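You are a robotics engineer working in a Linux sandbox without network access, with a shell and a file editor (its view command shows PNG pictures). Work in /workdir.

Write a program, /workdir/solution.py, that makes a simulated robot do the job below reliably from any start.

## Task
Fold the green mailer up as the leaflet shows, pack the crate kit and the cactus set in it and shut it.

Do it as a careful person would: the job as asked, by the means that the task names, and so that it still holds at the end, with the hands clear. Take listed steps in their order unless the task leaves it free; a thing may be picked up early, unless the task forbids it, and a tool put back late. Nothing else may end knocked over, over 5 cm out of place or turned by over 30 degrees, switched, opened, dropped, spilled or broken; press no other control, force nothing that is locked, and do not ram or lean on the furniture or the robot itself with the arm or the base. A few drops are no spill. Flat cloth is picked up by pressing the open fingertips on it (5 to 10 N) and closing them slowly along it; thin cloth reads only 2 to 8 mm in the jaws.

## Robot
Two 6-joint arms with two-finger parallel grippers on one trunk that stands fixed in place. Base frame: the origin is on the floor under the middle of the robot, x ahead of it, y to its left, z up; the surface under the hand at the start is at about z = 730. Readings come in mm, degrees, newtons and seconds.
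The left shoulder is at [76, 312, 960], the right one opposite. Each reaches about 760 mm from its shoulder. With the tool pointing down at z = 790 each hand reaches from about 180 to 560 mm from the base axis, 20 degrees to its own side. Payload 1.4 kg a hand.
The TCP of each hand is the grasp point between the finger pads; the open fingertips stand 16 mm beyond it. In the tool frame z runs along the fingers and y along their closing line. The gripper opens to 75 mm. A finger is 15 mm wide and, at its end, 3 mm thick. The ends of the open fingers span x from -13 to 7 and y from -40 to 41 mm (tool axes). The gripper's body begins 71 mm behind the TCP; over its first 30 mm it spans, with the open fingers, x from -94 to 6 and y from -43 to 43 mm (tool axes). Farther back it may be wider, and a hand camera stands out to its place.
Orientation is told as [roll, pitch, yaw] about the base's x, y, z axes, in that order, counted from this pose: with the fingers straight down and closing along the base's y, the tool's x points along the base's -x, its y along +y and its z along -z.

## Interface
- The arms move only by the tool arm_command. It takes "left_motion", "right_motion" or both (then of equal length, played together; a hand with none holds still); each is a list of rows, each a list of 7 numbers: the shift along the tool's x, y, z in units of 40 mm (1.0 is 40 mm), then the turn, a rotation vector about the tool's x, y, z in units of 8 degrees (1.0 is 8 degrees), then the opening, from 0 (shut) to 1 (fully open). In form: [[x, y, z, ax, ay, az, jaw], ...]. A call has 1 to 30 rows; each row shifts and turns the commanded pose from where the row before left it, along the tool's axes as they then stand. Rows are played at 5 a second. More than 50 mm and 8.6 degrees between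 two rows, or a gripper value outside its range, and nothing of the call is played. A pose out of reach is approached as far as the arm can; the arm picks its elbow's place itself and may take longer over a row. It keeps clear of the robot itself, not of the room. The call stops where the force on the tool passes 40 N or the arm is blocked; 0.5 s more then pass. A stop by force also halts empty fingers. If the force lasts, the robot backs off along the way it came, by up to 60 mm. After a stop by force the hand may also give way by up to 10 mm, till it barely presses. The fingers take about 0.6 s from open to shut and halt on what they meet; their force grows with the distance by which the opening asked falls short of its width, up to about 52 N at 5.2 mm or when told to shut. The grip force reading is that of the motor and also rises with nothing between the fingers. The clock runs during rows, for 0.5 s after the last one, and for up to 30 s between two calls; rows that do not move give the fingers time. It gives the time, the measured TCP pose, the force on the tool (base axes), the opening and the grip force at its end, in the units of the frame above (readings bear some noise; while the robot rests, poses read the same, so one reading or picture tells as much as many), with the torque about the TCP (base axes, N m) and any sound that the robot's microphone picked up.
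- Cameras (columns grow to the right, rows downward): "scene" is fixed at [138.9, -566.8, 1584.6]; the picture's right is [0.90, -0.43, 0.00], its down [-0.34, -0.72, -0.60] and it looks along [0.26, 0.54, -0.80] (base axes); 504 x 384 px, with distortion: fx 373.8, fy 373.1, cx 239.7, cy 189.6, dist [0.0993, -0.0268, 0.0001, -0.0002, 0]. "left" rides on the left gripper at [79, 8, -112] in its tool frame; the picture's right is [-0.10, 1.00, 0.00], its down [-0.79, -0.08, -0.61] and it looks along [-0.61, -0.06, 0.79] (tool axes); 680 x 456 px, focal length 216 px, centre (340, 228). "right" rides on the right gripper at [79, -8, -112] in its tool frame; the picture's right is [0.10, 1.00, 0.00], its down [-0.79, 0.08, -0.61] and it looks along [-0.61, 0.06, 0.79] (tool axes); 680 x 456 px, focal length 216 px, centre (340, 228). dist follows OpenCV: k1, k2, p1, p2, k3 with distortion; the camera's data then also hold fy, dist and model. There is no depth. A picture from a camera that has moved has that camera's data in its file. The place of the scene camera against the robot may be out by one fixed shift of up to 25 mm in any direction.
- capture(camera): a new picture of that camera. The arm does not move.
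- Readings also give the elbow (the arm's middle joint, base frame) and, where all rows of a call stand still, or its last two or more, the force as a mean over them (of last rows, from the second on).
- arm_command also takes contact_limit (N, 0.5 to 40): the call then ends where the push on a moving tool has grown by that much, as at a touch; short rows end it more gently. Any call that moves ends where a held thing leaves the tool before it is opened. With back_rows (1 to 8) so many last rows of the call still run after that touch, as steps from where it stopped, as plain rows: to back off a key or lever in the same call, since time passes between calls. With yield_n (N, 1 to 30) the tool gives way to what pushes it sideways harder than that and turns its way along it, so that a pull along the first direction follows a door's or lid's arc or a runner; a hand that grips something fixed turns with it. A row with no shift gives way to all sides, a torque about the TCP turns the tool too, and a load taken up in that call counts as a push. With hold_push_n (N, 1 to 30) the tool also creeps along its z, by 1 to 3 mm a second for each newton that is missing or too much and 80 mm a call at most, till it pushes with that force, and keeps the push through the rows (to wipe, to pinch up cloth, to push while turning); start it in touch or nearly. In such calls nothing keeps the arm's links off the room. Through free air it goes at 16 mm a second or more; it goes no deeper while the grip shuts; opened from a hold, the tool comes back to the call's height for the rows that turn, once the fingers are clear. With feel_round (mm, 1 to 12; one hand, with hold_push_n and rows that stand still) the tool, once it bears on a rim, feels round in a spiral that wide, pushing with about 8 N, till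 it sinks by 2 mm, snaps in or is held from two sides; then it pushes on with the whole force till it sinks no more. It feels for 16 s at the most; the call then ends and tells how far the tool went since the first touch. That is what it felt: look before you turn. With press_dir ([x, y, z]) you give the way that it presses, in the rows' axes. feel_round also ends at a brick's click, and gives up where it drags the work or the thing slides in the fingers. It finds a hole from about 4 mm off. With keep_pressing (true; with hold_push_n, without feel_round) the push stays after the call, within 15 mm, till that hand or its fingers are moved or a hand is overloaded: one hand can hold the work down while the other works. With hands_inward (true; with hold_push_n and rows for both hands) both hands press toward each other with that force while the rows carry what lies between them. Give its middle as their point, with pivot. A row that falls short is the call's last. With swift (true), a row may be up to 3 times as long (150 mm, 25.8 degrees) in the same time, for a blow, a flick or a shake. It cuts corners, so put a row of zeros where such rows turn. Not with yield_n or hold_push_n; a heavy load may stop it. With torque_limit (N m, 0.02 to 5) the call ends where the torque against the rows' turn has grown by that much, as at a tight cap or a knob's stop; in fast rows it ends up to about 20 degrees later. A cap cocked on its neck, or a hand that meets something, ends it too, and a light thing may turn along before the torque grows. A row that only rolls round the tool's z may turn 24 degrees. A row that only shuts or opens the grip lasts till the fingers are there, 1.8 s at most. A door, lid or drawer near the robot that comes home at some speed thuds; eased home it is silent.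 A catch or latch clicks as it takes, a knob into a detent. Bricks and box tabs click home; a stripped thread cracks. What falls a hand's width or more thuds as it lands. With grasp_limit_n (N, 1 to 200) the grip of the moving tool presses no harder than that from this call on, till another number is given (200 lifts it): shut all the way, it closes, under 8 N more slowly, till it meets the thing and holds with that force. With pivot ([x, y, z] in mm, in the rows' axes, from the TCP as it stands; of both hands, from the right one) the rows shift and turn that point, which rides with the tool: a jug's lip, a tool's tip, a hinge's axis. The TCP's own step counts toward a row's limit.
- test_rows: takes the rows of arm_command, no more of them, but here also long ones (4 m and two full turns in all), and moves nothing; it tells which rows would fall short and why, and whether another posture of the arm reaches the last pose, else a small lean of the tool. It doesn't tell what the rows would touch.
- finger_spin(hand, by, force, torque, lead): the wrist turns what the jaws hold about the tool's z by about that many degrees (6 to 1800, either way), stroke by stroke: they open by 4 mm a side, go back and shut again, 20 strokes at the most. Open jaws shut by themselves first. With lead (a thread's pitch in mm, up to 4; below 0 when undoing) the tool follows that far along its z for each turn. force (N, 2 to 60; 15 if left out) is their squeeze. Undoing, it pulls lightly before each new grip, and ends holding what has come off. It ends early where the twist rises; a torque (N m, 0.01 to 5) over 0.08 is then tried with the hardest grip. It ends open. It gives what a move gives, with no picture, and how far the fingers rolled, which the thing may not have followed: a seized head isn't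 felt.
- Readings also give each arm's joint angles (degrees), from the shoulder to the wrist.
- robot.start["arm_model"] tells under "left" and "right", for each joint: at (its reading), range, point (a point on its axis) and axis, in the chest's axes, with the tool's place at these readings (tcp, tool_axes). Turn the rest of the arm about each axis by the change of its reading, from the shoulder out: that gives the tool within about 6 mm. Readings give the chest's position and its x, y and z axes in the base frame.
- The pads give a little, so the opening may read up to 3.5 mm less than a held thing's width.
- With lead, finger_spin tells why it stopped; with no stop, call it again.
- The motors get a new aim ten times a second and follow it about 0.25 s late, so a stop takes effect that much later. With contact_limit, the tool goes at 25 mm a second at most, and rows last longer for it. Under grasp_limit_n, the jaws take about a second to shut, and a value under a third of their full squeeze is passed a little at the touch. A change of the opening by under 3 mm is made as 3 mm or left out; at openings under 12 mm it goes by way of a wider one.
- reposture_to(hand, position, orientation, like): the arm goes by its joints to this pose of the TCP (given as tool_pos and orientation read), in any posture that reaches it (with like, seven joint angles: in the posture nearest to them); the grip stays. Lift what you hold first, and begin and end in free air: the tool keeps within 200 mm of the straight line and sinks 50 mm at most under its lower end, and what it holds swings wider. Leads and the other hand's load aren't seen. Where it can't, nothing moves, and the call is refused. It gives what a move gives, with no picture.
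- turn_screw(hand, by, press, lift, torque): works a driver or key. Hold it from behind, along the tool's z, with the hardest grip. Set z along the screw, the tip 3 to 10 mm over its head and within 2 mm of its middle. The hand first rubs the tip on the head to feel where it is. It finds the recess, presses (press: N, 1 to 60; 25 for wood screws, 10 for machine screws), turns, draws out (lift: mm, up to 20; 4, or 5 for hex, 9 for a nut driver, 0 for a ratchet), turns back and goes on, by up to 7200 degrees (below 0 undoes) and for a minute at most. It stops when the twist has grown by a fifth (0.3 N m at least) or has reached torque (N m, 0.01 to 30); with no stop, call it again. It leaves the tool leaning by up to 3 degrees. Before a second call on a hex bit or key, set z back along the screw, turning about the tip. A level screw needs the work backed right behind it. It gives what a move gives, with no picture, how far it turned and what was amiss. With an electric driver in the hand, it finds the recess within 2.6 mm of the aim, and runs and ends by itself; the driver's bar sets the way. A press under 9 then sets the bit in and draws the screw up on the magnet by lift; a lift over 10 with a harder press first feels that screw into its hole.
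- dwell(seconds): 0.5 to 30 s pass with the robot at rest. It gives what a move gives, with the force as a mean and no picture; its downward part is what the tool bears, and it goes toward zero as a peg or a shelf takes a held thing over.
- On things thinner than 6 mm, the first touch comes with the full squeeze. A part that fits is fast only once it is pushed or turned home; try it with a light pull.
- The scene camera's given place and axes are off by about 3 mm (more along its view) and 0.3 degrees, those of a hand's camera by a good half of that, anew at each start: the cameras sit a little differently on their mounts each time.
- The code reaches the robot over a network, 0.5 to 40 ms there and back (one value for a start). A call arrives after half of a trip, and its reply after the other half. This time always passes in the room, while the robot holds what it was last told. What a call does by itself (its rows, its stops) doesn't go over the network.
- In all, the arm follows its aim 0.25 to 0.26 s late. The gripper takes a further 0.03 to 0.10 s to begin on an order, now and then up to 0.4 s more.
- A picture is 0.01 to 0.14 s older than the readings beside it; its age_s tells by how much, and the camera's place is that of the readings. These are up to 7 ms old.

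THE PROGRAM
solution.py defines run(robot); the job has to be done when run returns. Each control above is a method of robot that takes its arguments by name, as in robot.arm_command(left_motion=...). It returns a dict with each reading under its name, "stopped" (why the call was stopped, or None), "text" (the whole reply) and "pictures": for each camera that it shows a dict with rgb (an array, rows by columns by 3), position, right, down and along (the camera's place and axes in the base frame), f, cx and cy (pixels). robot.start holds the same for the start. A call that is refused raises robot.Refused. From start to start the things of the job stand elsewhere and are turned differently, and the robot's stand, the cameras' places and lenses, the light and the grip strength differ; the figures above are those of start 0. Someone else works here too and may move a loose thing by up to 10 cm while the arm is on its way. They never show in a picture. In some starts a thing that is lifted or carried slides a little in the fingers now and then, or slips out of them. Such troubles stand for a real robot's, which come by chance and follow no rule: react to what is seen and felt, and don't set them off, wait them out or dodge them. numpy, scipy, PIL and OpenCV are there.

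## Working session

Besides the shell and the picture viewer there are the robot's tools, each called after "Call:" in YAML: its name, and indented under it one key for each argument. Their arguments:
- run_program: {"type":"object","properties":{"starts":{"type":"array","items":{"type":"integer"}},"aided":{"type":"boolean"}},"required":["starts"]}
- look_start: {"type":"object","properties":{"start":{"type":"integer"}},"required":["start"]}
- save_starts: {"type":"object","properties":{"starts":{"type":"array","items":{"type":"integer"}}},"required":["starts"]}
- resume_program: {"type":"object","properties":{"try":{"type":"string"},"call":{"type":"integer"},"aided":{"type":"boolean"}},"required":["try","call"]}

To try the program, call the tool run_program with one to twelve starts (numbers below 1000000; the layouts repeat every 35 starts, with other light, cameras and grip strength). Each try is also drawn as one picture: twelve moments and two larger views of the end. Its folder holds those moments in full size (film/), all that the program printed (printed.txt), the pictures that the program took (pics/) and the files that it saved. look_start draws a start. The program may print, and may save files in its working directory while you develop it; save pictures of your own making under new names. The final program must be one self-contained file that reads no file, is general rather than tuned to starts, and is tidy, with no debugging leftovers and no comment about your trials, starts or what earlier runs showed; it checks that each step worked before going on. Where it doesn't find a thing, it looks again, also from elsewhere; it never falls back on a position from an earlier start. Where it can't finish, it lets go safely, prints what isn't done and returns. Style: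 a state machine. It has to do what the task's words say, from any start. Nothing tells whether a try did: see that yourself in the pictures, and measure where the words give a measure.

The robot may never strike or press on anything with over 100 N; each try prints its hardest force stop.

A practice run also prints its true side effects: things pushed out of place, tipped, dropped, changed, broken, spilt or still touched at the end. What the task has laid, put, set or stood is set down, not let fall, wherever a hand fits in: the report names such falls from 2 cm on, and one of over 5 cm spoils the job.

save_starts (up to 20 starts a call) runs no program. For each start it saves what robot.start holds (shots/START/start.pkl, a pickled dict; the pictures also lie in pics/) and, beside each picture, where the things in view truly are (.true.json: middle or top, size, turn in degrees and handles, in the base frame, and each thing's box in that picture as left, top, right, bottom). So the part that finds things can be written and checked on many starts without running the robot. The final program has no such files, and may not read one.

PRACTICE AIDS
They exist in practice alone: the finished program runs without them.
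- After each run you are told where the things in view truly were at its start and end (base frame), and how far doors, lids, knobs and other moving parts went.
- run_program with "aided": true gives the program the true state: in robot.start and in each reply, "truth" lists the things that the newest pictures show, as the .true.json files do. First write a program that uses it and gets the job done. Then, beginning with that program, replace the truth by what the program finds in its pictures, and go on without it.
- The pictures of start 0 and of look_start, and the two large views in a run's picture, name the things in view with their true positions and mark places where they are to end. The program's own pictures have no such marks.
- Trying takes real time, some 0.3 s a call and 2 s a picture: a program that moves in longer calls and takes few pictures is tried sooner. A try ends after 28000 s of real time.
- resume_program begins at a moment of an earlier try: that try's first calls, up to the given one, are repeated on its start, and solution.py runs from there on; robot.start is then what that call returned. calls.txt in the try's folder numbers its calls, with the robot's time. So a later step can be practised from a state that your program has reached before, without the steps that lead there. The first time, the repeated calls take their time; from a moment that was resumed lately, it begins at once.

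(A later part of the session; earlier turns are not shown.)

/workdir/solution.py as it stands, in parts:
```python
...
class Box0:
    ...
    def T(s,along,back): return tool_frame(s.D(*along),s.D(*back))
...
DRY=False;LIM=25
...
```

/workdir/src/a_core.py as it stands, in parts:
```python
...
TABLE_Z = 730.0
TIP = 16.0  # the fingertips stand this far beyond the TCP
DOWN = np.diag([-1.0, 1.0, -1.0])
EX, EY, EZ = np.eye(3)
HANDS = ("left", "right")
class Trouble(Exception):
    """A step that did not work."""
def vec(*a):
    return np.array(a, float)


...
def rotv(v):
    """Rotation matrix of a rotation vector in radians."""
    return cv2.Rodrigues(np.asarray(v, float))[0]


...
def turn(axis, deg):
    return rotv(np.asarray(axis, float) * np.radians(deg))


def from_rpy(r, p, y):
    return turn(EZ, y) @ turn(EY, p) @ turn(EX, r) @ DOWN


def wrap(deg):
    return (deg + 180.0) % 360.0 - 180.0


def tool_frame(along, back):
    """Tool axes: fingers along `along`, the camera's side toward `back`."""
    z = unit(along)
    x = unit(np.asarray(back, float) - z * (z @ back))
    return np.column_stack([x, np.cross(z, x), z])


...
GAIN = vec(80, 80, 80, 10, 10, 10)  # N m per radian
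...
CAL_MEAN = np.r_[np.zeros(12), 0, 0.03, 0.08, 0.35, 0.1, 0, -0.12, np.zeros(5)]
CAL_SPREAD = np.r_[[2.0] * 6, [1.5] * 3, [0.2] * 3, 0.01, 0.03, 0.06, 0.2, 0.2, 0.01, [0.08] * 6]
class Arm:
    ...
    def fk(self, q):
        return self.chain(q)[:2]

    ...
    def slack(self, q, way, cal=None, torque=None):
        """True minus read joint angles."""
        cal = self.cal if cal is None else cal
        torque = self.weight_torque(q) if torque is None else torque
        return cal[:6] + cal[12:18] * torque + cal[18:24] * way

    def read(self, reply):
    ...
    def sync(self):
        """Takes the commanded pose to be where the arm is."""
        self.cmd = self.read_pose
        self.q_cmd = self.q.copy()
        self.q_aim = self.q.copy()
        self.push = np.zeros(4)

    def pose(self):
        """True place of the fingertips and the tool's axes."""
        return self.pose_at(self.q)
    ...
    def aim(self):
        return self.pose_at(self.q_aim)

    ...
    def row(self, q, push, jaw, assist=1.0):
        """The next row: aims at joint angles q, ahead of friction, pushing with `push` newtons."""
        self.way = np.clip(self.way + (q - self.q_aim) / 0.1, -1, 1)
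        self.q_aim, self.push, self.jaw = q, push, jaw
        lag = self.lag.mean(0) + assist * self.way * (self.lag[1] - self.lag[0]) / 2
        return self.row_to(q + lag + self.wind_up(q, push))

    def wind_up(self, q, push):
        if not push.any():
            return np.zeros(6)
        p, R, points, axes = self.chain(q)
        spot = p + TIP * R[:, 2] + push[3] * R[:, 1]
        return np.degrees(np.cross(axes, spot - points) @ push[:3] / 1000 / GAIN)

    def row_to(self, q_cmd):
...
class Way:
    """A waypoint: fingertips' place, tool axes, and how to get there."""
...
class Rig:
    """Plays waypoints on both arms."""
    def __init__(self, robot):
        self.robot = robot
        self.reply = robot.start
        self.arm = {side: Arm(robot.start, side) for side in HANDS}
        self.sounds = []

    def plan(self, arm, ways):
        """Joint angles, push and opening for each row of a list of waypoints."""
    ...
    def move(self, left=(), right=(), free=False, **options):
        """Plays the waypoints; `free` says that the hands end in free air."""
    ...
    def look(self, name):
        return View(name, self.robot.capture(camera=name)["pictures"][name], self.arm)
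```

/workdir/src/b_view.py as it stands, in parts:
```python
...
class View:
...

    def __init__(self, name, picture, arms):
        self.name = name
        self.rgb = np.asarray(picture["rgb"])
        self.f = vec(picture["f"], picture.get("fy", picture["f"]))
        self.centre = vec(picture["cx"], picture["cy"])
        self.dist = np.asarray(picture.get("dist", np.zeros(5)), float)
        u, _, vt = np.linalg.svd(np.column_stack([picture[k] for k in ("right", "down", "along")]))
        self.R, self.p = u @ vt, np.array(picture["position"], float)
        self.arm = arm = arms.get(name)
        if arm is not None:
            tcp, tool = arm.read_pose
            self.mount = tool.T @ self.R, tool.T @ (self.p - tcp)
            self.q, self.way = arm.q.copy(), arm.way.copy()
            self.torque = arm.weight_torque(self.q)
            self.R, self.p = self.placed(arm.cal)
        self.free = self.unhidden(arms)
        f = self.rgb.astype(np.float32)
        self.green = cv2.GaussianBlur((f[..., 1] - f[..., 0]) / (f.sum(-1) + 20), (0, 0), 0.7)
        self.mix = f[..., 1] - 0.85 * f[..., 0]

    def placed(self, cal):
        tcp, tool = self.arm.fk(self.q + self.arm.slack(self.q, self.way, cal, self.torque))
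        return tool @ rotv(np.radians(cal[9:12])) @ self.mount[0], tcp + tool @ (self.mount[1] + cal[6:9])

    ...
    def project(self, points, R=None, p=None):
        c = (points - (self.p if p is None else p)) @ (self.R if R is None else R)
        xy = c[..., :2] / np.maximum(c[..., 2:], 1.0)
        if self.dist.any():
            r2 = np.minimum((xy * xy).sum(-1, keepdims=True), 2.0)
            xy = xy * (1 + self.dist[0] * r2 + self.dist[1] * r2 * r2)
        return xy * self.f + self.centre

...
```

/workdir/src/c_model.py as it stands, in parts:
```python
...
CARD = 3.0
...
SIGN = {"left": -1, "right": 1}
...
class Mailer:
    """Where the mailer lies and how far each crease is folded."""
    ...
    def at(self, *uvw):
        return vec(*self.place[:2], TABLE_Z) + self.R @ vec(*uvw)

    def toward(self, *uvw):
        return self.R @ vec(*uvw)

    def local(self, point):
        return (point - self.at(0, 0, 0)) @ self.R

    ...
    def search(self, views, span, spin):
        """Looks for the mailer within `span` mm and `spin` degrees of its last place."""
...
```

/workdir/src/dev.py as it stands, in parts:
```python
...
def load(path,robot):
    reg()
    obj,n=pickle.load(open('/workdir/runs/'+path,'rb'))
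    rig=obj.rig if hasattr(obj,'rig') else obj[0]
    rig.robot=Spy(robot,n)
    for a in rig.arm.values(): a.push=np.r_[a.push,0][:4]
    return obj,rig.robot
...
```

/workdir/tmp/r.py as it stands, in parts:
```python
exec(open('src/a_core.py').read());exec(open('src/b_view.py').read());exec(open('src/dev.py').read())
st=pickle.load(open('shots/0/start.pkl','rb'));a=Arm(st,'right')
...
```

```bash
cd /workdir; cat src/b_view_old.py | sed -n 40,142p; cat src/e1.py; cat src/dev.py; cat dry.py; cat tmp/lib.py
```

```text
    uv = uv.astype(np.float32)
    return cv2.remap(image, uv[..., 0], uv[..., 1], cv2.INTER_LINEAR, borderValue=0)


def find_edges(view, uv, normal, reach):
    """Distance along each normal to where green card gives way to the table, and whether it does."""
    s = np.arange(-reach - 3, reach + 3.01, 0.5)
    line = uv[:, None] + s[None, :, None] * normal[:, None]
    g = sample(view.green, line)
    score = np.where((g[:, :-12] > 0.07) & (g[:, 12:] < -0.03), g[:, 4:-8] - g[:, 8:-4], 0)
    k = score.argmax(1)
    window = sample(view.mix, line)[np.arange(len(k))[:, None], k[:, None] + np.arange(13)]
    share = (window - window[:, -1:]) / (window[:, :1] - window[:, -1:] + 1e-6)
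    return s[k] + 0.5 * (np.clip(share, 0, 1).sum(1) - 0.5), score.max(1) > 0.03


FLAT_EDGES = [
    [(12, -106.1), (80, -106.1)],
    [(82, -104), (99.5, -102.8), (125, -88.1), (125, -56)],
    [(128, -50), (141.3, -50)],
    [(143, -45.9), (204.6, -42.7), (204.6, -12)],
    [(204.6, 12), (204.6, 42.7), (143, 45.9)],
    [(141.3, 50), (128, 50)],
    [(125, 56), (125, 88.1), (99.5, 103.2), (88, 104)],
    [(90, 115), (99.9, 122.6), (109.5, 132.9), (121.3, 149.3), (121.3, 176.8), (74, 193.5)],
    [(67.6, 203), (67.6, 232)],
    [(47, 252.5), (0, 252.5)],
]


def flat_outline():
    points, normals = [], []
    for line in FLAT_EDGES:
        for a, b in zip(np.array(line[:-1], float), np.array(line[1:], float)):
            n = max(1, int(np.linalg.norm(b - a) / 4))
            d = unit(b - a)
            for t in (np.arange(n) + 0.5) / n:
                for s in (1, -1):
                    points.append([*((a + (b - a) * t) * (s, 1)), 3.0])
                    normals.append([s * d[1], -d[0], 0.0])
    return np.array(points), np.array(normals)


FLAT_POINTS, FLAT_NORMALS = flat_outline()


def box_frame(place):
    return turn(EZ, place[2]), vec(place[0], place[1], TABLE_Z)


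def match_flat(view, place, reach, R=None, p=None):
    """Outline points of the flat blank with the picture's edges that they fall on."""
    Rb, pb = box_frame(place)
    points, normals = FLAT_POINTS @ Rb.T + pb, FLAT_NORMALS @ Rb.T
    uv = view.project(points, R, p)
    along = view.project(points + np.cross(EZ, normals), R, p) - uv
    n = np.column_stack([along[:, 1], -along[:, 0]])
    n /= np.linalg.norm(n, axis=1)[:, None] + 1e-9
    n *= np.sign(((view.project(points + normals, R, p) - uv) * n).sum(1))[:, None]
    off, ok = find_edges(view, uv, n, reach)
    ok &= (points - view.p) @ view.R[:, 2] > 20
    return FLAT_POINTS[ok], (uv + off[:, None] * n)[ok], n[ok]


def lock_on(view, place, reaches=(30, 30, 20, 12, 6, 3)):
    """Lets the camera's pose go until the outline fits; gives the matches."""
    Rb, pb = box_frame(place)
    R, p = view.R, view.p
    for reach in reaches:
        points, target, n = match_flat(view, place, reach, R, p)
        if len(points) < 30:
            return None
        world = points @ Rb.T + pb

        def misfit(x):
            return np.r_[((view.project(world, rotv(x[3:] / 200) @ R, p + x[:3]) - target) * n).sum(1), 0.02 * x]

        fit = least_squares(misfit, np.zeros(6), loss="cauchy", f_scale=max(0.5, reach / 5), max_nfev=12)
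        R, p = rotv(fit.x[3:] / 200) @ R, p + fit.x[:3]
    good = np.abs(fit.fun[:-6]) < 1.0
    return (points[good], target[good], n[good]) if good.sum() >= 40 else None


def calibrate(arms, shots, places, touches=()):
    """Fits both arms' calibration and the blank's places to (view, matches, place number) shots."""
    count = len(places)

    def misfit(x):
        out = [(x[:48] - np.tile(CAL_MEAN, 2)) / np.tile(CAL_SPREAD, 2)]
        for i, (view, (points, target, n), k) in enumerate(shots):
            Rb, pb = box_frame(x[48 + 3 * k:51 + 3 * k])
            R, p = view.placed(x[:24] if view.name == "left" else x[24:48])
            err = ((view.project(points @ Rb.T + pb, R, p) - target) * n).sum(1)
            out.append(err * 4 / np.sqrt(len(err)))
        for side, q, way, height in touches:
            tcp, tool = arms[side].fk(q + arms[side].slack(q, way, x[:24] if side == "left" else x[24:48]))
            out.append([(tcp[2] + TIP * tool[2, 2] - height) / 0.4])
        return np.concatenate(out)

    x = np.r_[arms["left"].cal, arms["right"].cal, np.ravel(places)]
    fit = least_squares(misfit, x, x_scale=np.r_[np.tile(CAL_SPREAD, 2), np.ones(3 * count)], max_nfev=8)
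    arms["left"].cal, arms["right"].cal = fit.x[:24], fit.x[24:48]
    return fit.x[48:].reshape(count, 3), np.sqrt((fit.fun[48:] ** 2).sum() / len(shots)) / 4
def run(robot):
    spy=Spy(robot);rig=Rig(spy)
    m=spy.truth['green mailer'];place=vec(m['centre'][0],m['centre'][1],m['yaw'])
    c=vec(place[0],place[1],0);B=Box0(place)
    rig.move(**{h:[Way(vec(270,rig.arm[h].sign*380,900),DOWN,jaw=0,joints=True)] for h in HANDS},free=True)
    shots=[];touches=[]
    V=[(0,110,110,0,-20,-60),(-20,40,60,15,-20,-20),(0,-30,70,-20,-25,20),(20,20,110,0,-5,60),(70,60,60,25,-25,50),(-50,130,50,-25,0,0),(40,120,130,20,-35,-40)]
    for h in HANDS:
        a=rig.arm[h]
        for dx,dy,z,roll,pitch,spin in V:
            p=c+vec(dx,a.sign*dy,730+z);d=p-a.points[0]
            for extra in range(0,50,5):
                R=turn(EZ,np.degrees(np.arctan2(d[1],d[0])))@turn(EY,pitch-extra)@turn(EX,roll*a.sign)@turn(EZ,spin*a.sign)@DOWN
                if a.reach(p,R)>8: break
            rig.go(h,Way(p,R,joints=True),free=True)
            v=rig.look(h);mt=lock_on(v,place)
            if mt: shots.append((v,mt,0))
        for u,v_,yaw in((40,0,60),(110,0,0)):
            R=from_rpy(0,0,-a.sign*yaw)
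            rig.go(h,Way(B.P(-a.sign*u,v_,30),R,joints=True),Way(B.P(-a.sign*u,v_,-10),speed=8))
            log(h,'touch',a.pose()[0],a.force)
            touches.append((h,a.q.copy(),a.way.copy(),733-0.25*a.force[2]))
            rig.go(h,Way(B.P(-a.sign*u,v_,30)))
        rig.go(h,Way(vec(270,a.sign*380,900),DOWN,joints=True),free=True)
    for tt in ((),touches):
        pl,rms=calibrate(rig.arm,shots,[place],tt);log(pl,rms,'\n',rig.arm['left'].cal[:12],rig.arm['right'].cal[:12])
        log([rig.arm[h].pose_at(q)[0][2]-z for h,q,w,z in touches])
    place=pl[0];B=Box0(place)
    save('cal',(rig,place),spy)
    L,Rr=rig.arm['left'],rig.arm['right']
    A=lambda n:spy.fresh['green mailer '+n]['now']
    RL=B.T((0.5,-.1,-1),(-1,0,0));RR=B.T((-.3,0.12,-1),(1,0,0))
    rig.move(left=[Way(B.P(-10,80,40),RL,joints=True)],right=[Way(B.P(35,-120,30),RR,joints=True)],free=True)
    rig.look('scene');rig.look('left');rig.look('right')
    rig.move(left=[Way(B.P(-10,80,3),speed=10),Way(push=(0,0,-16),rows=2)],right=[Way(B.P(35,-120,0),speed=8),Way(push=(0,0,-2),rows=2)])
    rep('down',rig,B,spy,'left','right')
    F=7
    rig.go('right',Way(B.P(35,-109,1),speed=4),Way(push=B.D(0,F,-3),rows=3));rep('edge',rig,B,spy,'right')
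    rig.go('right',Way(push=B.D(0,F,0)),*[Way(B.P(35,-48.6-60*cd(th),1+60*sd(th)),push=B.D(0,F*cd(th),-F*sd(th)*.7)) for th in np.linspace(0,50,7)[1:]]);rep('lift',rig,B,spy,'right')
    rig.go('right',Way(push=(0,0,0)),Way(B.P(35,-125,55),speed=15),Way(B.P(35,-122,3),speed=15));rep('rel',rig,B,spy)
    save('lift',(rig,place),spy)
    if A('front wall')<8: return
    arc=lambda t,r=42:B.P(35,-48.6-r*cd(t)-4*sd(t),2+r*sd(t)-4*cd(t))
    rig.go('right',Way(B.P(35,-108,4),speed=8),*[Way(B.P(35,-48.6-58*cd(t)-5,58*sd(t)-12),speed=8) for t in(25,35,45,55,65,75)],Way(arc(90),speed=8),Way(arc(105),speed=8));rep('105',rig,B,spy,'right')
    back=lambda:(rig.go('right',Way(arc(90,50),push=(0,0,0),speed=15),Way(B.P(35,-115,30),speed=15)),rep('  rel',rig,B,spy))
    back()
    rig.go('right',Way(arc(90),speed=10),Way(arc(105),speed=8));rep('105',rig,B,spy,'right');spy.dwell(seconds=25);rep('25s',rig,B,spy)
    back()
    rig.go('right',*[Way(arc(t),speed=10) for t in range(90,181,15)]);rep('180',rig,B,spy,'right');rig.look('right');rig.look('left')
    rig.go('right',*[Way(arc(t),speed=15) for t in (160,130,100)]);back()
    for F,hold in((8,0),(8,25),(20,0)):
        rig.go('right',*[Way(arc(t),speed=10) for t in range(90,181,15)],Way(push=(0,0,-F),rows=3));rep(f'press {F}',rig,B,spy,'right')
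        if hold: spy.dwell(seconds=hold)
        rig.go('right',Way(push=(0,0,0)),*[Way(arc(t),speed=15) for t in (160,130,100)]);back()
    save('front',(rig,place),spy)
    rig.go('right',Way(B.P(35,-100,80)),Way(B.P(35,-30,80)),Way(B.P(35,-30,40)))
    for t in (70,50,30,10):
        rig.go('right',*[Way(B.P(35,-48.6-42*cd(x)+6*sd(x),2+42*sd(x)+4*cd(x)),speed=10) for x in range(90,t-1,-10)]);rep(f'rev {t}',rig,B,spy)
        rig.go('right',Way(B.P(35,-60,45),speed=12),Way(B.P(35,-30,40),speed=12));rep('  rel',rig,B,spy)


# ======================= dev helpers
import pickle, time, os, json
np.set_printoptions(precision=1,suppress=True,linewidth=200)
LOGF=None
def log(*a):
    global LOGF
    if LOGF is None: LOGF=open('log.txt','a')
    print(*a,file=LOGF,flush=True)
SHORT={'front wall':'F','back wall':'B','lid':'lid','tuck flap':'tuck'}
for s_,c_ in(('left','L'),('right','R')):
    SHORT.update({s_+' front ear':c_+'fe',s_+' back ear':c_+'be',s_+' outer wall':c_+'o',s_+' wall top':c_+'t',s_+' inner wall':c_+'i',s_+' lid wing':c_+'w'})
class Spy:
    """counts calls, keeps the truth"""
    def __init__(s,robot,n=0):
        s.robot=robot;s.n=n;s.start=robot.start;s.Refused=robot.Refused;s.truth={};s.fresh={};s.t=robot.start.get('t',0);s.take(robot.start);s.hook=None
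    def take(s,r):
        s.t=r.get('t',s.t)
        if 'truth' in r:
            s.fresh={t['name']:t for t in r['truth']};s.truth.update(s.fresh)
    def __getattr__(s,k):
        f=getattr(s.robot,k)
        def g(**kw):
            r=f(**kw);s.n+=1;s.take(r)
            if k=='arm_command':
                ex=[l for l in r['text'].split('\n') if not l.startswith(('left_','right_','chest','t:')) and 'joints allow' not in l]
                if ex: log('   #',s.n,ex)
            return r
        return g
    def angles(s):
        o=' '.join(f"{v}={s.fresh['green mailer '+k]['now']:.0f}" for k,v in SHORT.items() if 'green mailer '+k in s.fresh and abs(s.fresh['green mailer '+k]['now'])>0.6)
        m=s.fresh.get('green mailer')
        return o+(f" | {m['centre']} {m['yaw']} tilt {m['tilt']}" if m else '')
def reg():
    import sys,types
    m=types.ModuleType('sol');m.__dict__.update(globals());sys.modules['sol']=m
    for v in list(globals().values()):
        if isinstance(v,type) and v.__module__==__name__: v.__module__='sol'
def save(name,obj,spy):
    reg()
    rig=obj.rig if hasattr(obj,'rig') else obj[0]
    r=rig.robot;rig.robot=None
    pickle.dump((obj,spy.n),open(f'ck_{name}.pkl','wb'));rig.robot=r
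    log('CHECKPOINT',name,'call',spy.n,'t',spy.t)
def load(path,robot):
    reg()
    obj,n=pickle.load(open('/workdir/runs/'+path,'rb'))
    rig=obj.rig if hasattr(obj,'rig') else obj[0]
    rig.robot=Spy(robot,n)
    for a in rig.arm.values(): a.push=np.r_[a.push,0][:4]
    return obj,rig.robot
class Box0:
    def __init__(s,place): s.R,s.p=box_frame(place)
    def P(s,u,v,w): return s.p+s.R@vec(u,v,w)
    def D(s,u,v,w): return s.R@vec(u,v,w)
    def T(s,along,back): return tool_frame(s.D(*along),s.D(*back))
    def inv(s,p): return s.R.T@(p-s.p)
def sd(a): return np.sin(np.radians(a))
def cd(a): return np.cos(np.radians(a))
def rep(tag,rig,B,spy,*hs):
    log(spy.n,tag,*[f"{h[0]}:{B.inv(rig.arm[h].pose()[0])} aim{B.inv(rig.arm[h].aim()[0])} F{B.R.T@rig.arm[h].force} g{rig.arm[h].gap}" for h in hs],'::',spy.angles())
def finger(tip,R,toward,gap):
    """TCP-tip such that the pad's tip of the finger on the side `toward` is at tip"""
    y=R[:,1]*np.sign(R[:,1]@toward)
    return tip-y*gap/2
SG={'left':-1,'right':1}
def H(B,side,pitch=25,roll=0,spin=0):
    s=SG[side]
    return B.R@turn(EY,s*roll)@turn(EX,pitch)@turn(EZ,s*spin)@tool_frame(vec(0,0,-1),vec(0,-1,0))
def low(R,gap=0):
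    """height of the tip point above the lowest corner"""
    return max(-(R@vec(x,y,0))[2] for x in(-7,6) for y in(-gap/2-3,gap/2+3))
def hold(rig,B,side,u,v,R,gap=0,F=16,up=30):
    a=rig.arm[side];p=B.inv(a.aim()[0]);w=3+low(R,gap)
    far=np.hypot(p[0]-u,p[1]-v)>200
    rig.go(side,Way(push=(0,0,0)),Way(B.P(p[0],p[1],max(p[2],up)),speed=15),Way(B.P(u,v,up),R,jaw=gap/75,joints=far),Way(B.P(u,v,w),speed=8),Way(push=(0,0,-F),rows=3))
DRY=False;LIM=25
def hand_spheres(gap,sg):
    o=[]
    for t in np.linspace(0,1,6):
        for s in(-1,1):
            for k in(0,.5,1): o.append([-55*t*k,s*(gap/2*(1-t)+(10+gap*.25)*t),12-78*t,5+6*t])
    for a in np.linspace(-79,-9,4):
        for b in np.linspace(-28,28,4): o.append([a,b,-86,16])
    for z in np.linspace(-110,-150,3): o.append([-44,0,z,33])
    for t in np.linspace(0,1,8): o.append([82*t-44*(1-t),8*sg*t,-116*t-125*(1-t),8 if t<1 else 16])
    return np.array(o)
def clear(rig,ql,qr,jl,jr):
    t=np.linspace(0,1,7)[:,None];P=[];S=[]
    cap=lambda a,b,r:np.c_[a+(b-a)*t,np.full(7,r)]
    for a,q,j in((rig.arm['left'],ql,jl),(rig.arm['right'],qr,jr)):
        p,R,Q,A=a.chain(q);rad=unit(Q[4]-Q[5]-A[5]*((Q[4]-Q[5])@A[5]));ax=A[4]*np.sign(A[4]@rad);T=lambda *v:p+R@vec(*v)
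        P.append(np.vstack([cap(Q[2],Q[3],38),cap(Q[3],Q[3],55),cap(Q[4]-ax*24,Q[4]+ax*21,38),cap(Q[5]-R[:,2]*6,Q[5]-R[:,2]*40,35),cap(T(-44,0,-100),T(-44,0,-130),35),cap(T(-57,0,-86),T(-20,0,-86),41),cap(T(-44,0,-140),T(85,8*a.sign,-125),20)]))
        p,R=a.fk(q+a.cal[:6]);h=hand_spheres(j*75,a.sign);S.append(np.c_[h[:,:3]@R.T+p,h[:,3]])
    D=lambda X:np.linalg.norm(X[0][:,None,:3]-X[1][None,:,:3],axis=2)-X[0][:,3:]-X[1][:,3]
    d=D(P);d[28:,28:]=99
    return d.min(),D(S).min(),min((s[36:,2]-s[36:,3]).min() for s in S)-730
def dry_move(self,left=(),right=(),free=False,**o):
    import traceback
    plans={s:self.plan(self.arm[s],w) for s,w in zip(HANDS,(left,right)) if w};m=[]
    for k in range(max(len(p) for p in plans.values())):
        for s,p in plans.items():
            if k<len(p): a=self.arm[s];a.row(*p[k]);a.q=a.q_aim;a.gap=a.jaw*75
        a,b=self.arm['left'],self.arm['right'];m.append([*clear(self,a.q,b.q,a.jaw,b.jaw),min(a.margin(a.q),b.margin(b.q))])
    m=np.min(m,0)
    if m[0]<LIM or m[1]<10 or m[2]<5 or m[3]<4: print('  tight arms/hands/table/joint',m,[f'{f.name}:{f.lineno}' for f in traceback.extract_stack()[1:-1] if f.name not in('go','move')])
def edge_lift(rig,B,spy,side,hinge,r,v,top,pitch=0,F=8,step=None):
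    s=SG[side];R=H(B,side,pitch,9);z=6*sd(pitch)+.4;P=lambda u,w:finger(B.P(s*u,v,w),R,B.D(s,0,0),40);e=hinge
    rig.go(side,Way(P(e+r+10,20),R,jaw=40/75,push=(0,0,0),speed=15),Way(P(e+r+10,z),speed=8),Way(push=(0,0,-3),rows=2),Way(P(e+r,z),speed=4),Way(push=B.D(-s*F,0,-3),rows=3))
    ways=[Way(P(e+r*cd(t),z+r*sd(t)),push=B.D(-s*F*cd(t),0,-F*sd(t))) for t in np.linspace(0,top,8)[1:]]
    if step:
        for w in ways: rig.go(side,w);rep('  step',rig,B,spy,side)
    else: rig.go(side,*ways);rep('lift',rig,B,spy,side)
    rig.go(side,Way(push=(0,0,0)),Way(P(e+r+10,z+r*sd(top)+15),speed=15))

def peel(rig,B,spy,side,C,d,r,back,tilt,top,N=10,P=25,inset=3,clear=4,stepwise=True):
    """C on the hinge, d toward the free edge r away"""
    a=rig.arm[side];d=vec(*d,0);ax=np.cross(d,EZ);back=vec(*back,0);gap=r+inset+clear
    R0=tool_frame(vec(0,0,-1),back);R0=turn(np.cross(EZ,back),tilt)@R0
    sy=np.sign(R0[:,1]@d);z=6*abs(sd(tilt));pivot=vec(*C,3+z)-d*inset
    def pose(t,g,up=0):
        R=turn(ax,t)@R0
        return dict(tip=B.P(*(pivot+R[:,1]*sy*g/2+EZ*(up+3*max(0,sd(t))))),R=B.R@R)
    t0=-np.degrees(3/gap)-1
    far=np.linalg.norm(a.aim()[0]-pose(t0,gap)['tip'])>120
    rig.go(side,Way(**pose(t0,gap,25),jaw=gap/75,joints=far),Way(**pose(t0,gap,6),speed=8),free=True);rig.settle(side);rig.look(side)
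    rig.go(side,Way(**pose(t0,gap),speed=4),Way(push=(0,0,-P,-sy*gap*.38),rows=3));rep('press',rig,B,spy,side)
    g=r+inset
    rig.go(side,Way(jaw=0),Way(**pose(t0,g),rows=4),grasp_limit_n=N);rep(f'pinch {rig.reply[side+"_grasp_force"]}',rig,B,spy,side)
    ways=[Way(**pose(t,g),push=(0,0,-P,-sy*g*.5),speed=10) for t in np.linspace(t0,top,9)[1:]]
    for k in range(0,8,2 if stepwise else 8): rig.go(side,*ways[k:k+(2 if stepwise else 8)]);rep(' roll',rig,B,spy,side)
    rig.go(side,Way(jaw=min(1,(g+12)/75)),Way(rows=2),Way(push=(0,0,0),rows=2),Way(**pose(top*.6,g,45),speed=15),grasp_limit_n=200);rep('free',rig,B,spy)
import sys,types,collections
m=types.ModuleType('x');sys.modules['x']=m
exec(compile(open('/workdir/solution.py').read(),'solution.py','exec'),m.__dict__)
m.DRY=True;m.Rig.move=m.dry_move;m.Rig.look=lambda s,n:None;m.Rig.settle=lambda s,*a,**k:None;m.log=lambda *a:None;m.save=lambda *a:None
class Fake:
    start={};Refused=Exception
    def dwell(s,**k): return {}
m.Spy.angles=lambda s:''
ini=m.Spy.__init__
def init(s,*a):
    ini(s,*a);s.fresh=collections.defaultdict(lambda:{'now':20})
m.Spy.__init__=init
m.run(Fake());print('dry ok')
for f_ in('a_core','b_view','c_model','dev'): exec(open(f'/workdir/src/{f_}.py').read())
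import glob
def start(n):
    st=pickle.load(open(f'/workdir/shots/{n}/start.pkl','rb'));arms={s:Arm(st,s) for s in HANDS};tr={}
    for f in glob.glob(f'/workdir/shots/{n}/**/*.true.json',recursive=True):
        d=json.load(open(f));d=d['things'] if isinstance(d,dict) else d
        tr.update({t['name']:t for t in d})
    return st,arms,{k:View(k,p,arms) for k,p in st['pictures'].items()},tr
def draw(v,m=None,reach=3,sc=1):
    im=(255*(v.rgb[...,::-1]/255.)**.7).astype(np.uint8);im[v.free<.5,0]=160
    im=cv2.resize(im,None,fx=sc,fy=sc)
    if m is not None:
        o,P,t,n,off=m.matches(v,reach)
        for p,e in zip(v.project(P),off): cv2.circle(im,tuple(int(round(x)) for x in (p+.5)*sc-.5),1,(0,255,255) if abs(e)<1.5 else (0,0,255),-1)
    return im if v.name=='scene' else im[::-1,::-1].copy()
def mont(ims,c,name='a'):
    h,w=ims[0].shape[:2];ims=[cv2.resize(i,(w,h),interpolation=cv2.INTER_AREA) for i in ims]
    while len(ims)%c: ims.append(ims[0]*0)
    cv2.imwrite(f'/workdir/tmp/{name}.png',np.vstack([np.hstack(ims[k:k+c]) for k in range(0,len(ims),c)]))
```

```bash
cd /workdir; cat src/e2.py src/e3.py src/e4.py; ls runs; ls start0/pics; python3 -c "
import json
d=json.load(open('shots/0/pics/000_scene.true.json'))
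print(json.dumps(d)[:2500])"
```

```text
def run(robot):
    (rig,place),spy=load('006_start19/ck_cal.pkl',robot);B=Box0(place)
    L,Rr=rig.arm['left'],rig.arm['right']
    RL=B.T((0.5,0,-1),(0,-1,0))
    out=B.D(1,0,0);gap=10
    a=45;F=6
    RR=B.T((-sd(a),0,-cd(a)),(0,-1,0))
    f=lambda u,v,w:finger(B.P(u,v,w),RR,out,gap)
    z=lambda:B.inv(Rr.pose()[0]-f(0,0,0)+B.P(0,0,0))
    W=lambda:spy.fresh['green mailer right lid wing']['now']
    rig.move(left=[Way(B.P(-45,120,40),RL,joints=True)],right=[Way(f(135,163,30),RR,jaw=gap/75,joints=True)],free=True)
    rig.look('scene')
    rig.move(left=[Way(B.P(-45,120,3),speed=10),Way(push=(0,0,-14),rows=2)],right=[Way(f(135,163,-2),speed=8),Way(push=(0,0,-2),rows=2)])
    for a,F,n in((5,7,6),(5,7,12),(0,9,6),(-5,9,6)):
        RR=B.T((-sd(a),0,-cd(a)),(0,-1,0))
        rig.go('right',Way(f(135,163,20),RR,push=(0,0,0),speed=10),Way(f(135,163,-2),speed=8),Way(push=(0,0,-2),rows=2))
        z0=z()[2];log('down',z(),B.R.T@Rr.force)
        rig.go('right',Way(f(121,163,z0),speed=4),Way(push=B.D(-F,0,-3),rows=3));log('edge',z(),B.R.T@Rr.force,W())
        rig.go('right',Way(push=B.D(-F,0,0)),*[Way(f(72+49*cd(th),163,z0+49*sd(th)),push=B.D(-F*cd(th),0,-F*sd(th)*.7)) for th in np.linspace(0,50,n+1)[1:]]);log(a,F,n,z(),B.R.T@Rr.force,W())
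        rig.go('right',Way(push=(0,0,0)),Way(f(135,163,55),speed=15));log('rel',W())
        if W()>10: break
    RR=B.T((-sd(45),0,-cd(45)),(0,-1,0))
    rig.go('right',Way(f(140,163,20),RR),Way(f(135,163,z0+2),speed=8))
    rig.go('right',Way(f(105,163,z0+2),speed=5),Way(jaw=0));log('under',z(),W())
    gap=0
    for th in (30,45,60,75,90,105,120,135,150,165,178):
        r=34
        ways=[Way(f(72+r*cd(t)+3*sd(t),163,2+r*sd(t)-3*cd(t)),speed=8) for t in range(max(5,min(th-40,90)),th+1,10)]+[Way(f(72+r*cd(th)+3*sd(th),163,2+r*sd(th)-3*cd(th)),speed=8)]
        rig.go('right',*ways);w=W();zz=z();Fo=B.R.T@Rr.force
        rig.go('right',*[Way(f(72+r*cd(t)+3*sd(t),163,2+r*sd(t)-3*cd(t)),speed=12) for t in range(th-10,max(0,th//3),-15)]);w2=W()
        spy.dwell(seconds=3)
        log('fold',th,zz,Fo,w,'->',w2,W())
    spy.dwell(seconds=20);log('20s',W())
    rig.look('right');rig.look('left')
    save('end',(rig,place),spy)
def run(robot):
    (rig,place),spy=load('011_start0/ck_cal.pkl',robot);B=Box0(place)
    peel(rig,B,spy,'right',(55,-48.6),(0,-1),57.5,(1,0),5,38)
    peel(rig,B,spy,'right',(91,48.6),(0,1),55,(1,0),8,50,clear=3)
    rig.go('right',Way(vec(270,-380,900),DOWN,joints=True))
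    peel(rig,B,spy,'left',(-141.3,-24),(-1,0),63.2,(0,-1),5,42,clear=4)
def run(robot):
    (rig,place),spy=load('011_start0/ck_cal.pkl',robot)
    B=Box0(vec(400,0,-90));L=rig.arm['left'];out=[]
    rig.go('right',Way(vec(400,-200,860),H(B,'right',0,50,90),joints=True))
    for spin,jaw in((0,0),(90,1)):
        rig.go('left',Way(vec(370 if spin==0 else 400,60 if spin==0 else 120,800),H(B,'left',0,0,spin),jaw=jaw,joints=True))
        if DRY: continue
        v=rig.look('right');p,R=L.pose();p=p-16*R[:,2]
        im=cv2.resize(v.rgb[...,::-1],None,fx=2,fy=2);im=(255*(im/255.)**.6).astype(np.uint8)
        for a in range(-120,121,20):
            for z in range(-260,21,20):
                q=v.project(p+R@(vec(a,0,z) if spin==0 else vec(-44,a,z)))*2+.5
                cv2.circle(im,tuple(int(x) for x in q),3 if a==0 or z%100==0 else 1,(0,255,255) if a==0 or z%100==0 else (0,0,255),-1)
        out.append(im[::-1,::-1][:,380:1000])
    if not DRY: cv2.imwrite('/workdir/tmp/a.png',np.hstack(out))
003_start0
004_start0
004_start19
005_start19
006_start19
007_start19
008_start19
009_start19
010_start19
011_start0
012_start0
013_start0
014_start0
015_start0
016_start0
017_start0
018_start0
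019_start0
020_start0
021_start0
022_start0
023_start0
000_left.json
000_left.png
000_right.json
000_right.png
000_scene.json
000_scene.png
{"time_s": 0.0, "things": [{"name": "green mailer", "centre": [398.0, 28.0, 731.0], "size": [166.0, 97.0, 3.0], "yaw": -102.0, "tilt": 0, "foot_top_z": [730.0, 733.0], "box": [211, 157, 257, 201]}, {"name": "crate kit", "centre": [585.0, 206.0, 738.0], "size": [84.0, 52.0, 17.0], "yaw": -118.0, "tilt": 0, "foot_top_z": [730.0, 747.0], "box": [253, 109, 271, 132]}, {"name": "green mailer inside", "top": [402.0, 27.0, 733.0], "size": [122.0, 70.0], "yaw": -102.0}, {"name": "cactus set", "centre": [526.0, -179.0, 738.0], "size": [56.0, 46.0, 17.0], "yaw": -158.0, "tilt": 0, "foot_top_z": [730.0, 747.0]}, {"name": "stair tread", "centre": [271.0, -570.0, 772.0], "size": [77.0, 65.0, 73.0], "yaw": -180.0, "tilt": 0, "foot_top_z": [735.0, 808.0]}, {"name": "stair tread", "centre": [368.0, -570.0, 772.0], "size": [77.0, 65.0, 73.0], "yaw": -180.0, "tilt": 0, "foot_top_z": [735.0, 808.0]}, {"name": "newel post", "centre": [470.0, -542.0, 769.0], "size": [9.0, 9.0, 68.0], "yaw": 180.0, "tilt": 0, "foot_top_z": [735.0, 803.0], "box": [381, 358, 394, 369]}, {"name": "glazed roof panel", "centre": [118.0, -560.0, 738.0], "size": [164.0, 62.0, 17.0], "yaw": 180.0, "tilt": 0, "foot_top_z": [730.0, 747.0]}, {"name": "stair tread", "centre": [271.0, -662.0, 772.0], "size": [77.0, 65.0, 73.0], "yaw": -180.0, "tilt": 0, "foot_top_z": [735.0, 808.0]}, {"name": "stair tread", "centre": [368.0, -662.0, 772.0], "size": [77.0, 65.0, 73.0], "yaw": -180.0, "tilt": 0, "foot_top_z": [735.0, 808.0]}, {"name": "pole sleeve", "centre": [520.0, -542.0, 763.0], "size": [13.0, 13.0, 56.0], "yaw": 180.0, "tilt": 0, "foot_top_z": [735.0, 791.0], "box": [398, 346, 415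, 361]}, {"name": "green mailer left inner wall", "centre": [434.0, 200.0, 731.0], "handles": [[438.0, 221.0, 731.0]], "moves": "turns", "axis": [0.98, -0.2, 0.0], "pivot": [429.0, 173.0, 731.0], "now": -0.0, "shut_open": [90.0, 0.0], "box": [206, 129, 236, 147]}, {"name": "tiled stair base", "centre": [520.0, -675.0, 839.0], "size": [156.0, 156.0, 218.0], "yaw": 180.0, "tilt": 0, "foot_top_z": [730.0, 948.0], "box": [412, 366, 474, 393]}, {"name": "green mailer right inner wall", "centre": [363.0, -145.0, 731.0], "handles": [[358.0, -166.0, 731.0]], "moves": "turns", "axis": [-0.98, 0.2, 0.0], "pivot": [368.0, -117.0, 731.0], "now": -0.0, "shut_open": [90.0, 0.0]}, {"name": "green mailer left wall top", "centre": [428.0, 169.0, 731.0], "moves": "turns", "axis": [0.98, -0.2, 0.0], "pivot": [427.0, 166.0, 731.0], "now": -0.0, "sh
```

View /workdir/start0/pics/000_scene.png

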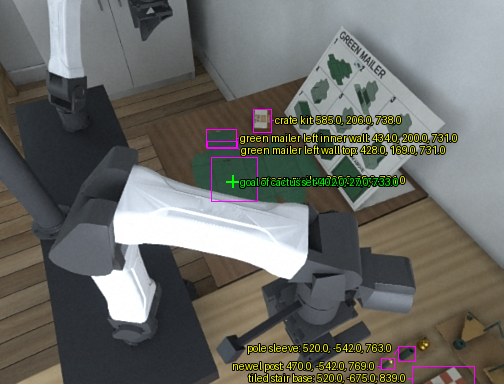

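```bash
cd /workdir; mkdir -p old; mv src/b_view_old.py src/base0.py src/kin0.py src/e?.py old/; cp src/dev.py old/dev_old.py
python3 - <<'E'
import re
p='src/a_core.py';s=open(p).read()
s=s.replace('''def wrap(deg):''','''def sin(deg):
    return np.sin(np.radians(deg))


def cos(deg):
    return np.cos(np.radians(deg))


def wrap(deg):''')
s=s.replace('''        self.push = np.zeros(4)

    def pose(self):''','''        self.push = np.zeros(4)
        self.trim = np.zeros(6)  # how far the commands lead, to bear an unforeseen load

    def pose(self):''')
s=s.replace("return self.row_to(q + lag + self.wind_up(q, push))","return self.row_to(q + lag + self.trim + self.wind_up(q, push))")
open(p,'w').write(s)
p='src/b_view.py';s=open(p).read()
s=s.replace("def __init__(self, name, picture, arms):","def __init__(self, name, picture, arms, mend=None):")
s=s.replace('''            self.R, self.p = self.placed(arm.cal)
''','''            self.R, self.p = self.placed(arm.cal)
        elif mend is not None:
            self.R, self.p = mend[0] @ self.R, self.p + mend[1]
''')
open(p,'w').write(s)
p='src/a_core.py';s=open(p).read()
s=s.replace('''["pictures"][name], self.arm)''','''["pictures"][name], self.arm, self.scene_mend)''')
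s=s.replace('''        self.sounds = []
''','''        self.sounds = []
        self.scene_mend = None
''')
open(p,'w').write(s)
E
cat > src/d_cal.py <<'E'


# ---------------------------------------------------------------- calibration on the flat blank
def lock_on(view, box, shift=50.0, tilt=10.0):
    """Moves the view's camera until the outline fits; gives the matched points in the box's axes."""
    first_R, first_p = view.R, view.p
    x, spread = np.zeros(6), np.repeat([shift, np.radians(tilt)], 3)
    for reach in (20, 12, 6, 3, 2):
        _, points, target, n, off = box.matches(view, reach)
        points, target, n = (a[np.isfinite(off)] for a in (points, target, n))
        if len(points) < 30:
            return None

        def misfit(y):
            err = ((view.project(points, rotv(y[3:]) @ first_R, first_p + y[:3]) - target) * n).sum(1)
            return np.r_[err, y / spread]

        fit = least_squares(misfit, x, loss="cauchy", f_scale=max(0.5, reach / 5), x_scale=spread, max_nfev=12)
        x = fit.x
        view.R, view.p = rotv(x[3:]) @ first_R, first_p + x[:3]
    good = np.abs(fit.fun[:-6]) < 1.0
    if good.sum() < max(40, 0.5 * len(off)):
        return None
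    return box.local(points[good]), target[good], n[good]


def calibrate(arms, shots, touches, place):
    """Fits both arms and the blank's place to pictures and touches; gives the place and the misfit in pixels."""
    part = {"left": slice(0, 24), "right": slice(24, 48)}

    def misfit(x):
        out = [(x[:48] - np.tile(CAL_MEAN, 2)) / np.tile(CAL_SPREAD, 2)]
        box = Mailer(x[48:])
        for side, q, way, height in touches:
            tcp, tool = arms[side].fk(q + arms[side].slack(q, way, x[part[side]]))
            out.append([(tcp[2] + TIP * tool[2, 2] - height) / 0.4])
        for view, (points, target, n) in shots:
            uv = view.project(points @ box.R.T + box.at(0, 0, 0), *view.placed(x[part[view.name]]))
            out.append(((uv - target) * n).sum(1) * 4 / np.sqrt(len(n)))
        return np.concatenate(out)

    fit = least_squares(misfit, np.r_[arms["left"].cal, arms["right"].cal, place],
                        x_scale=np.r_[np.tile(CAL_SPREAD, 2), np.ones(3)], max_nfev=8)
    for side in HANDS:
        arms[side].cal = fit.x[part[side]]
    return fit.x[48:], np.sqrt((fit.fun[48 + len(touches):] ** 2).sum() / len(shots)) / 4
E
cat > src/e_hand.py <<'E'


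# ---------------------------------------------------------------- a hand at work on the mailer
OPEN = 75.0
NO_PUSH = (0, 0, 0)


def lean(pitch=0.0, roll=0.0, spin=0.0):
    """Tool axes in a hand's own box axes: the body leans to the front by pitch and outward by roll;
    spin takes the camera from the front to the outside."""
    return turn(EY, roll) @ turn(EX, pitch) @ turn(EZ, spin) @ tool_frame(-EZ, -EY)


def heel(R):
    """How far a fingertip's lowest corner lies under its middle."""
    return 6.0 * abs(R[2, 0]) + 3.0 * abs(R[2, 1])


class Hand:
    """Moves one arm in the mailer's axes, with u counted toward the arm's own side."""

    def __init__(self, rig, side, box):
        self.rig, self.side, self.box = rig, side, box
        self.arm = rig.arm[side]
        self.flip = vec(SIGN[side], 1, 1)
        self.R, self.gap = lean(), OPEN

    def to(self, spot=None, R=None, gap=None, push=None, finger=0, **how):
        """A waypoint for the fingertips' middle, or for the outer (1) or inner (-1) finger's pad."""
        self.R = self.R if R is None else R
        self.gap = self.gap if gap is None else gap
        way = Way(jaw=None if gap is None else min(1.0, gap / OPEN), **how)
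        if spot is not None:
            way.tip = self.box.at(*(self.flip * (spot + self.R[:, 1] * finger * self.gap / 2)))
            way.R = self.box.R @ (self.flip[:, None] * self.R * vec(1, self.flip[0], 1))
        if push is not None:
            way.push = np.r_[self.box.toward(*(self.flip * push)), -self.flip[0] * finger * self.gap / 2]
        return way

    def go(self, *ways, **options):
        self.rig.go(self.side, *ways, **options)

    def where(self, finger=0):
        tip, R = self.arm.pose()
        return self.flip * self.box.local(tip - R[:, 1] * self.flip[0] * finger * self.arm.gap / 2)

    def trace(self, ways, step=2):
        """Follows waypoints under load, leaning harder where the tool stays behind."""
        arm = self.arm
        for k in range(0, len(ways), step):
            self.go(*ways[k:k + step])
            most = np.degrees(vec(3.0, 3.0, 3.0, 1.2, 1.0, 0.4) / GAIN)
            arm.trim = np.clip(arm.trim + 0.6 * (arm.q_aim - arm.q), -most, most)

    def ease(self):
        """Stops pushing."""
        self.arm.trim = np.zeros(6)
        self.go(self.to(push=NO_PUSH, rows=2))

    def rise(self, height):
        """Stops pushing and goes straight up to this height, if it is lower."""
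        self.arm.trim = np.zeros(6)
        tip = self.arm.aim()[0]
        top = vec(*tip[:2], max(tip[2], TABLE_Z + height))
        return [Way(push=NO_PUSH, rows=2 if self.arm.push.any() else 1), Way(top, speed=15)]

    def travel(self, spot, R, gap, height, finger=0):
        """Waypoints up to a height, across, and to a place in free air."""
        over = self.to(vec(spot[0], spot[1], max(height, spot[2])), R, gap, finger=finger)
        over.joints = np.linalg.norm(over.tip - self.arm.aim()[0]) > 150
        return self.rise(height) + [over, self.to(spot, finger=finger, speed=15)]

    def press(self, u, v, R, gap, force, height=40):
        """Presses the card on the table."""
        w = CARD + heel(R)
        self.go(*self.travel(vec(u, v, w + 12), R, gap, height), self.to(vec(u, v, w), speed=5),
                self.to(push=(0, 0, -force), rows=3))

    def park(self, height=120):
        home = Way(vec(270, self.arm.sign * 380, 900), DOWN, joints=True)
        self.go(*self.rise(height), home, free=True)
E
cat > src/f_job.py <<'E'


# ---------------------------------------------------------------- the job
# Calibration views: shift from the blank's middle (ahead, to the own side, up), then roll, pitch and spin.
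VIEWS = [(0, 110, 110, 0, -20, -60), (-20, 40, 60, 15, -20, -20), (0, -30, 70, -20, -25, 20),
         (20, 20, 110, 0, -5, 60), (70, 60, 60, 25, -25, 50), (-50, 130, 50, -25, 0, 0), (40, 120, 130, 20, -35, -40)]


class Job:
    def __init__(self, robot):
        self.rig = Rig(robot)
        self.box = Mailer((420, 0, 0))
        self.left, self.right = (Hand(self.rig, side, self.box) for side in HANDS)

    def find(self):
        homes = {side: [Way(vec(270, arm.sign * 380, 900), DOWN, jaw=0, joints=True)] for side, arm in self.rig.arm.items()}
        self.rig.move(**homes, free=True)
        view = self.rig.look("scene")
        self.box.search([view], 250, 180)
        if self.box.fit([view]) < 0.5:
            raise Trouble("the blank is not in sight")

    def calibrate(self):
        shots, touches = [], []
        for hand in (self.left, self.right):
            arm, s = hand.arm, hand.arm.sign
            for dx, dy, dz, roll, pitch, spin in VIEWS:
                tip = self.box.at(0, 0, dz) + vec(dx, s * dy, 0)
                bearing = np.degrees(np.arctan2(*(tip - arm.points[0])[1::-1]))
                tools = [from_rpy(0, pitch - more, bearing) @ DOWN @ turn(EX, s * roll) @ turn(EZ, s * spin) @ DOWN
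                         for more in range(0, 50, 5)]
                tools = [R for R in tools if arm.reach(tip, R) > 8]
                if not tools:
                    continue
                hand.go(Way(tip, tools[0], joints=True), free=True)
                view, seen = self.rig.look(hand.side), Mailer(self.box.place)
                seen.search([view], 60, 12)
                matches = lock_on(view, seen)
                if matches:
                    shots.append((view, matches))
            self.box.place = calibrate(self.rig.arm, shots, touches, self.box.place)[0]
            for ahead, aside, yaw in ((0, 40, 60), (-10, 110, 0)):
                spot, R = self.card_near(self.box.at(0, 0, 0) + vec(ahead, s * aside, 0)), from_rpy(0, 0, -s * yaw)
                hand.go(Way(spot + 30 * EZ, R, joints=True), Way(spot - 10 * EZ, speed=8))
                touches.append((hand.side, arm.q.copy(), arm.way.copy(), TABLE_Z + CARD - 0.25 * arm.force[2]))
                hand.go(Way(spot + 30 * EZ))
            hand.park(60)
        self.box.place, misfit = calibrate(self.rig.arm, shots, touches, self.box.place)
        note("calibrated", len(shots), misfit, self.box.place)
        view = self.rig.look("scene")
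        R, p = view.R, view.p
        seen = Mailer(self.box.place)
        seen.search([view], 60, 6)
        seen.fit([view])
        view.p = p + self.box.at(0, 0, 0) - seen.at(0, 0, 0)
        if lock_on(view, self.box, shift=15, tilt=1.5):
            self.rig.scene_mend = view.R @ R.T, view.p - p

    def card_near(self, point):
        """The nearest place that is well inside the flat blank."""
        u, v, _ = self.box.local(point)
        spots = [self.box.at(np.clip(u, -180, 180), np.clip(v, -25, 25), 0),
                 self.box.at(np.clip(u, -55, 55), np.clip(v, -80, 220), 0)]
        return min(spots, key=lambda p: np.linalg.norm(p - point))

    def observe(self, cameras, loose=(), shift=10.0):
        views = [self.rig.look(name) for name in cameras]
        share = self.box.fit(views, loose, shift)
        note("seen", cameras, share, views=views, job=self)
        return share
E
cat > src/dev.py <<'E'


# ======================= dev helpers
import pickle, time, os, json
np.set_printoptions(precision=1,suppress=True,linewidth=200)
LOGF=None;DRY=False;JOB=None
def log(*a):
    global LOGF
    if DRY: return
    if LOGF is None: LOGF=open('log.txt','a')
    print(*[f'{x:.2f}' if isinstance(x,float) else x for x in a],file=LOGF,flush=True)
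SHORT={'front wall':('F','front'),'back wall':('B','back'),'lid':('lid','lid'),'tuck flap':('tuck','tuck')}
for s_,c_ in(('left','L'),('right','R')):
    SHORT.update({s_+' '+a:(c_+b,s_+' '+c) for a,b,c in(('front ear','fe','front ear'),('back ear','be','back ear'),('outer wall','o','outer'),('wall top','t','top'),('inner wall','i','inner'),('lid wing','w','wing'))})
class Spy:
    def __init__(s,robot,n=0):
        s.robot=robot;s.n=n;s.start=robot.start;s.Refused=robot.Refused;s.truth={};s.fresh={};s.t=0;s.take(robot.start)
    def take(s,r):
        s.t=r.get('t',s.t)
        if r.get('truth'):
            s.fresh={t['name']:t for t in r['truth']};s.truth.update(s.fresh)
    def __getattr__(s,k):
        f=getattr(s.robot,k)
        def g(**kw):
            r=f(**kw);s.n+=1;s.take(r)
            if k=='arm_command':
                ex=[l[:150] for l in r['text'].split('\n') if not l.startswith(('left_','right_','chest','t:')) and 'joints allow' not in l]
                if ex: log('   #',s.n,ex)
            return r
        return g
    def now(s): return {v[1]:s.truth['green mailer '+k]['now'] for k,v in SHORT.items() if 'green mailer '+k in s.truth}
    def angles(s):
        o=' '.join(f"{v[0]}={s.fresh['green mailer '+k]['now']:.0f}" for k,v in SHORT.items() if 'green mailer '+k in s.fresh and abs(s.fresh['green mailer '+k]['now'])>1.5)
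        m=s.fresh.get('green mailer')
        return o+(f" |{m['centre'][0]:.0f},{m['centre'][1]:.0f},{m['yaw']:.0f}"+(f" tilt {m['tilt']}" if m['tilt'] else '') if m else '')
def reg():
    import sys,types
    m=types.ModuleType('sol');m.__dict__.update(globals());sys.modules['sol']=m
    for v in list(globals().values()):
        if isinstance(v,type) and v.__module__==__name__: v.__module__='sol'
def save(name,job):
    if DRY: return
    reg();r=job.rig.robot;job.rig.robot=None
    pickle.dump((job,r.n),open(f'ck_{name}.pkl','wb'));job.rig.robot=r
    log('CHECKPOINT',name,'call',r.n,'t',r.t)
def load(path,robot):
    global JOB
    reg();JOB,n=pickle.load(open('/workdir/runs/'+path,'rb'))
    JOB.rig.robot=Spy(robot,n);return JOB
def new(robot):
    global JOB
    JOB=Job(Spy(robot));return JOB
def note(*a,views=None,job=None):
    if DRY: return
    spy=JOB.rig.robot
    if views:
        b=job.box;t=spy.now();reg()
        for v in views: v.arm=None
        pickle.dump(([{k:x for k,x in v.__dict__.items() if k not in('green','mix')} for v in views],b.place,b.angle,t),open(f'ob_{spy.n:03d}.pkl','wb'))
        log(spy.n,*a,b.place,' '.join(f'{v[0]}={b.angle[v[1]]:.0f}/{t.get(v[1],-99):.0f}' for v in SHORT.values() if abs(b.angle[v[1]]-t.get(v[1],b.angle[v[1]]))>2.5),'::',spy.angles())
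    else: log(spy.n,*a)
def rep(tag,*hs,finger=0):
    if DRY: return
    f=lambda x:'('+','.join(f'{v:.0f}' for v in x)+')'
    log(JOB.rig.robot.n,tag,*[f"{h.side[0]}:{f(h.where(finger))} e{f(h.flip*(h.box.R.T@(h.arm.pose()[0]-h.arm.aim()[0])))} F{f(h.flip*(h.box.R.T@h.arm.force))} g{h.arm.gap:.0f}" for h in hs],'::',JOB.rig.robot.angles())
def cheat(job):
    if not DRY: job.box.angle.update(job.rig.robot.now())
E
cat > src/x.py <<'E'
def run(robot):
    j=new(robot);j.find();note(j.box.place);j.calibrate();log(j.rig.scene_mend and j.rig.scene_mend[1],[a.cal[:6] for a in j.rig.arm.values()])
    j.observe(['scene']);save('cal',j)
E
cat > b.sh <<'E'
#!/bin/bash
cd /workdir/src; cat a_core.py b_view.py c_model.py d_cal.py e_hand.py f_job.py g_*.py dev.py ${1:-x.py} > ../solution.py 2>/dev/null; cd ..; python3 -m py_compile solution.py
E
cat > l.sh <<'E'
#!/bin/bash
cd /workdir; n=$(ls runs | tail -1 | cut -d_ -f1); for d in runs/${1:-$n}_*; do echo "== $d"; cat $d/log.txt; done
E
chmod +x b.sh l.sh; ./b.sh
```

```text
(no output)
```

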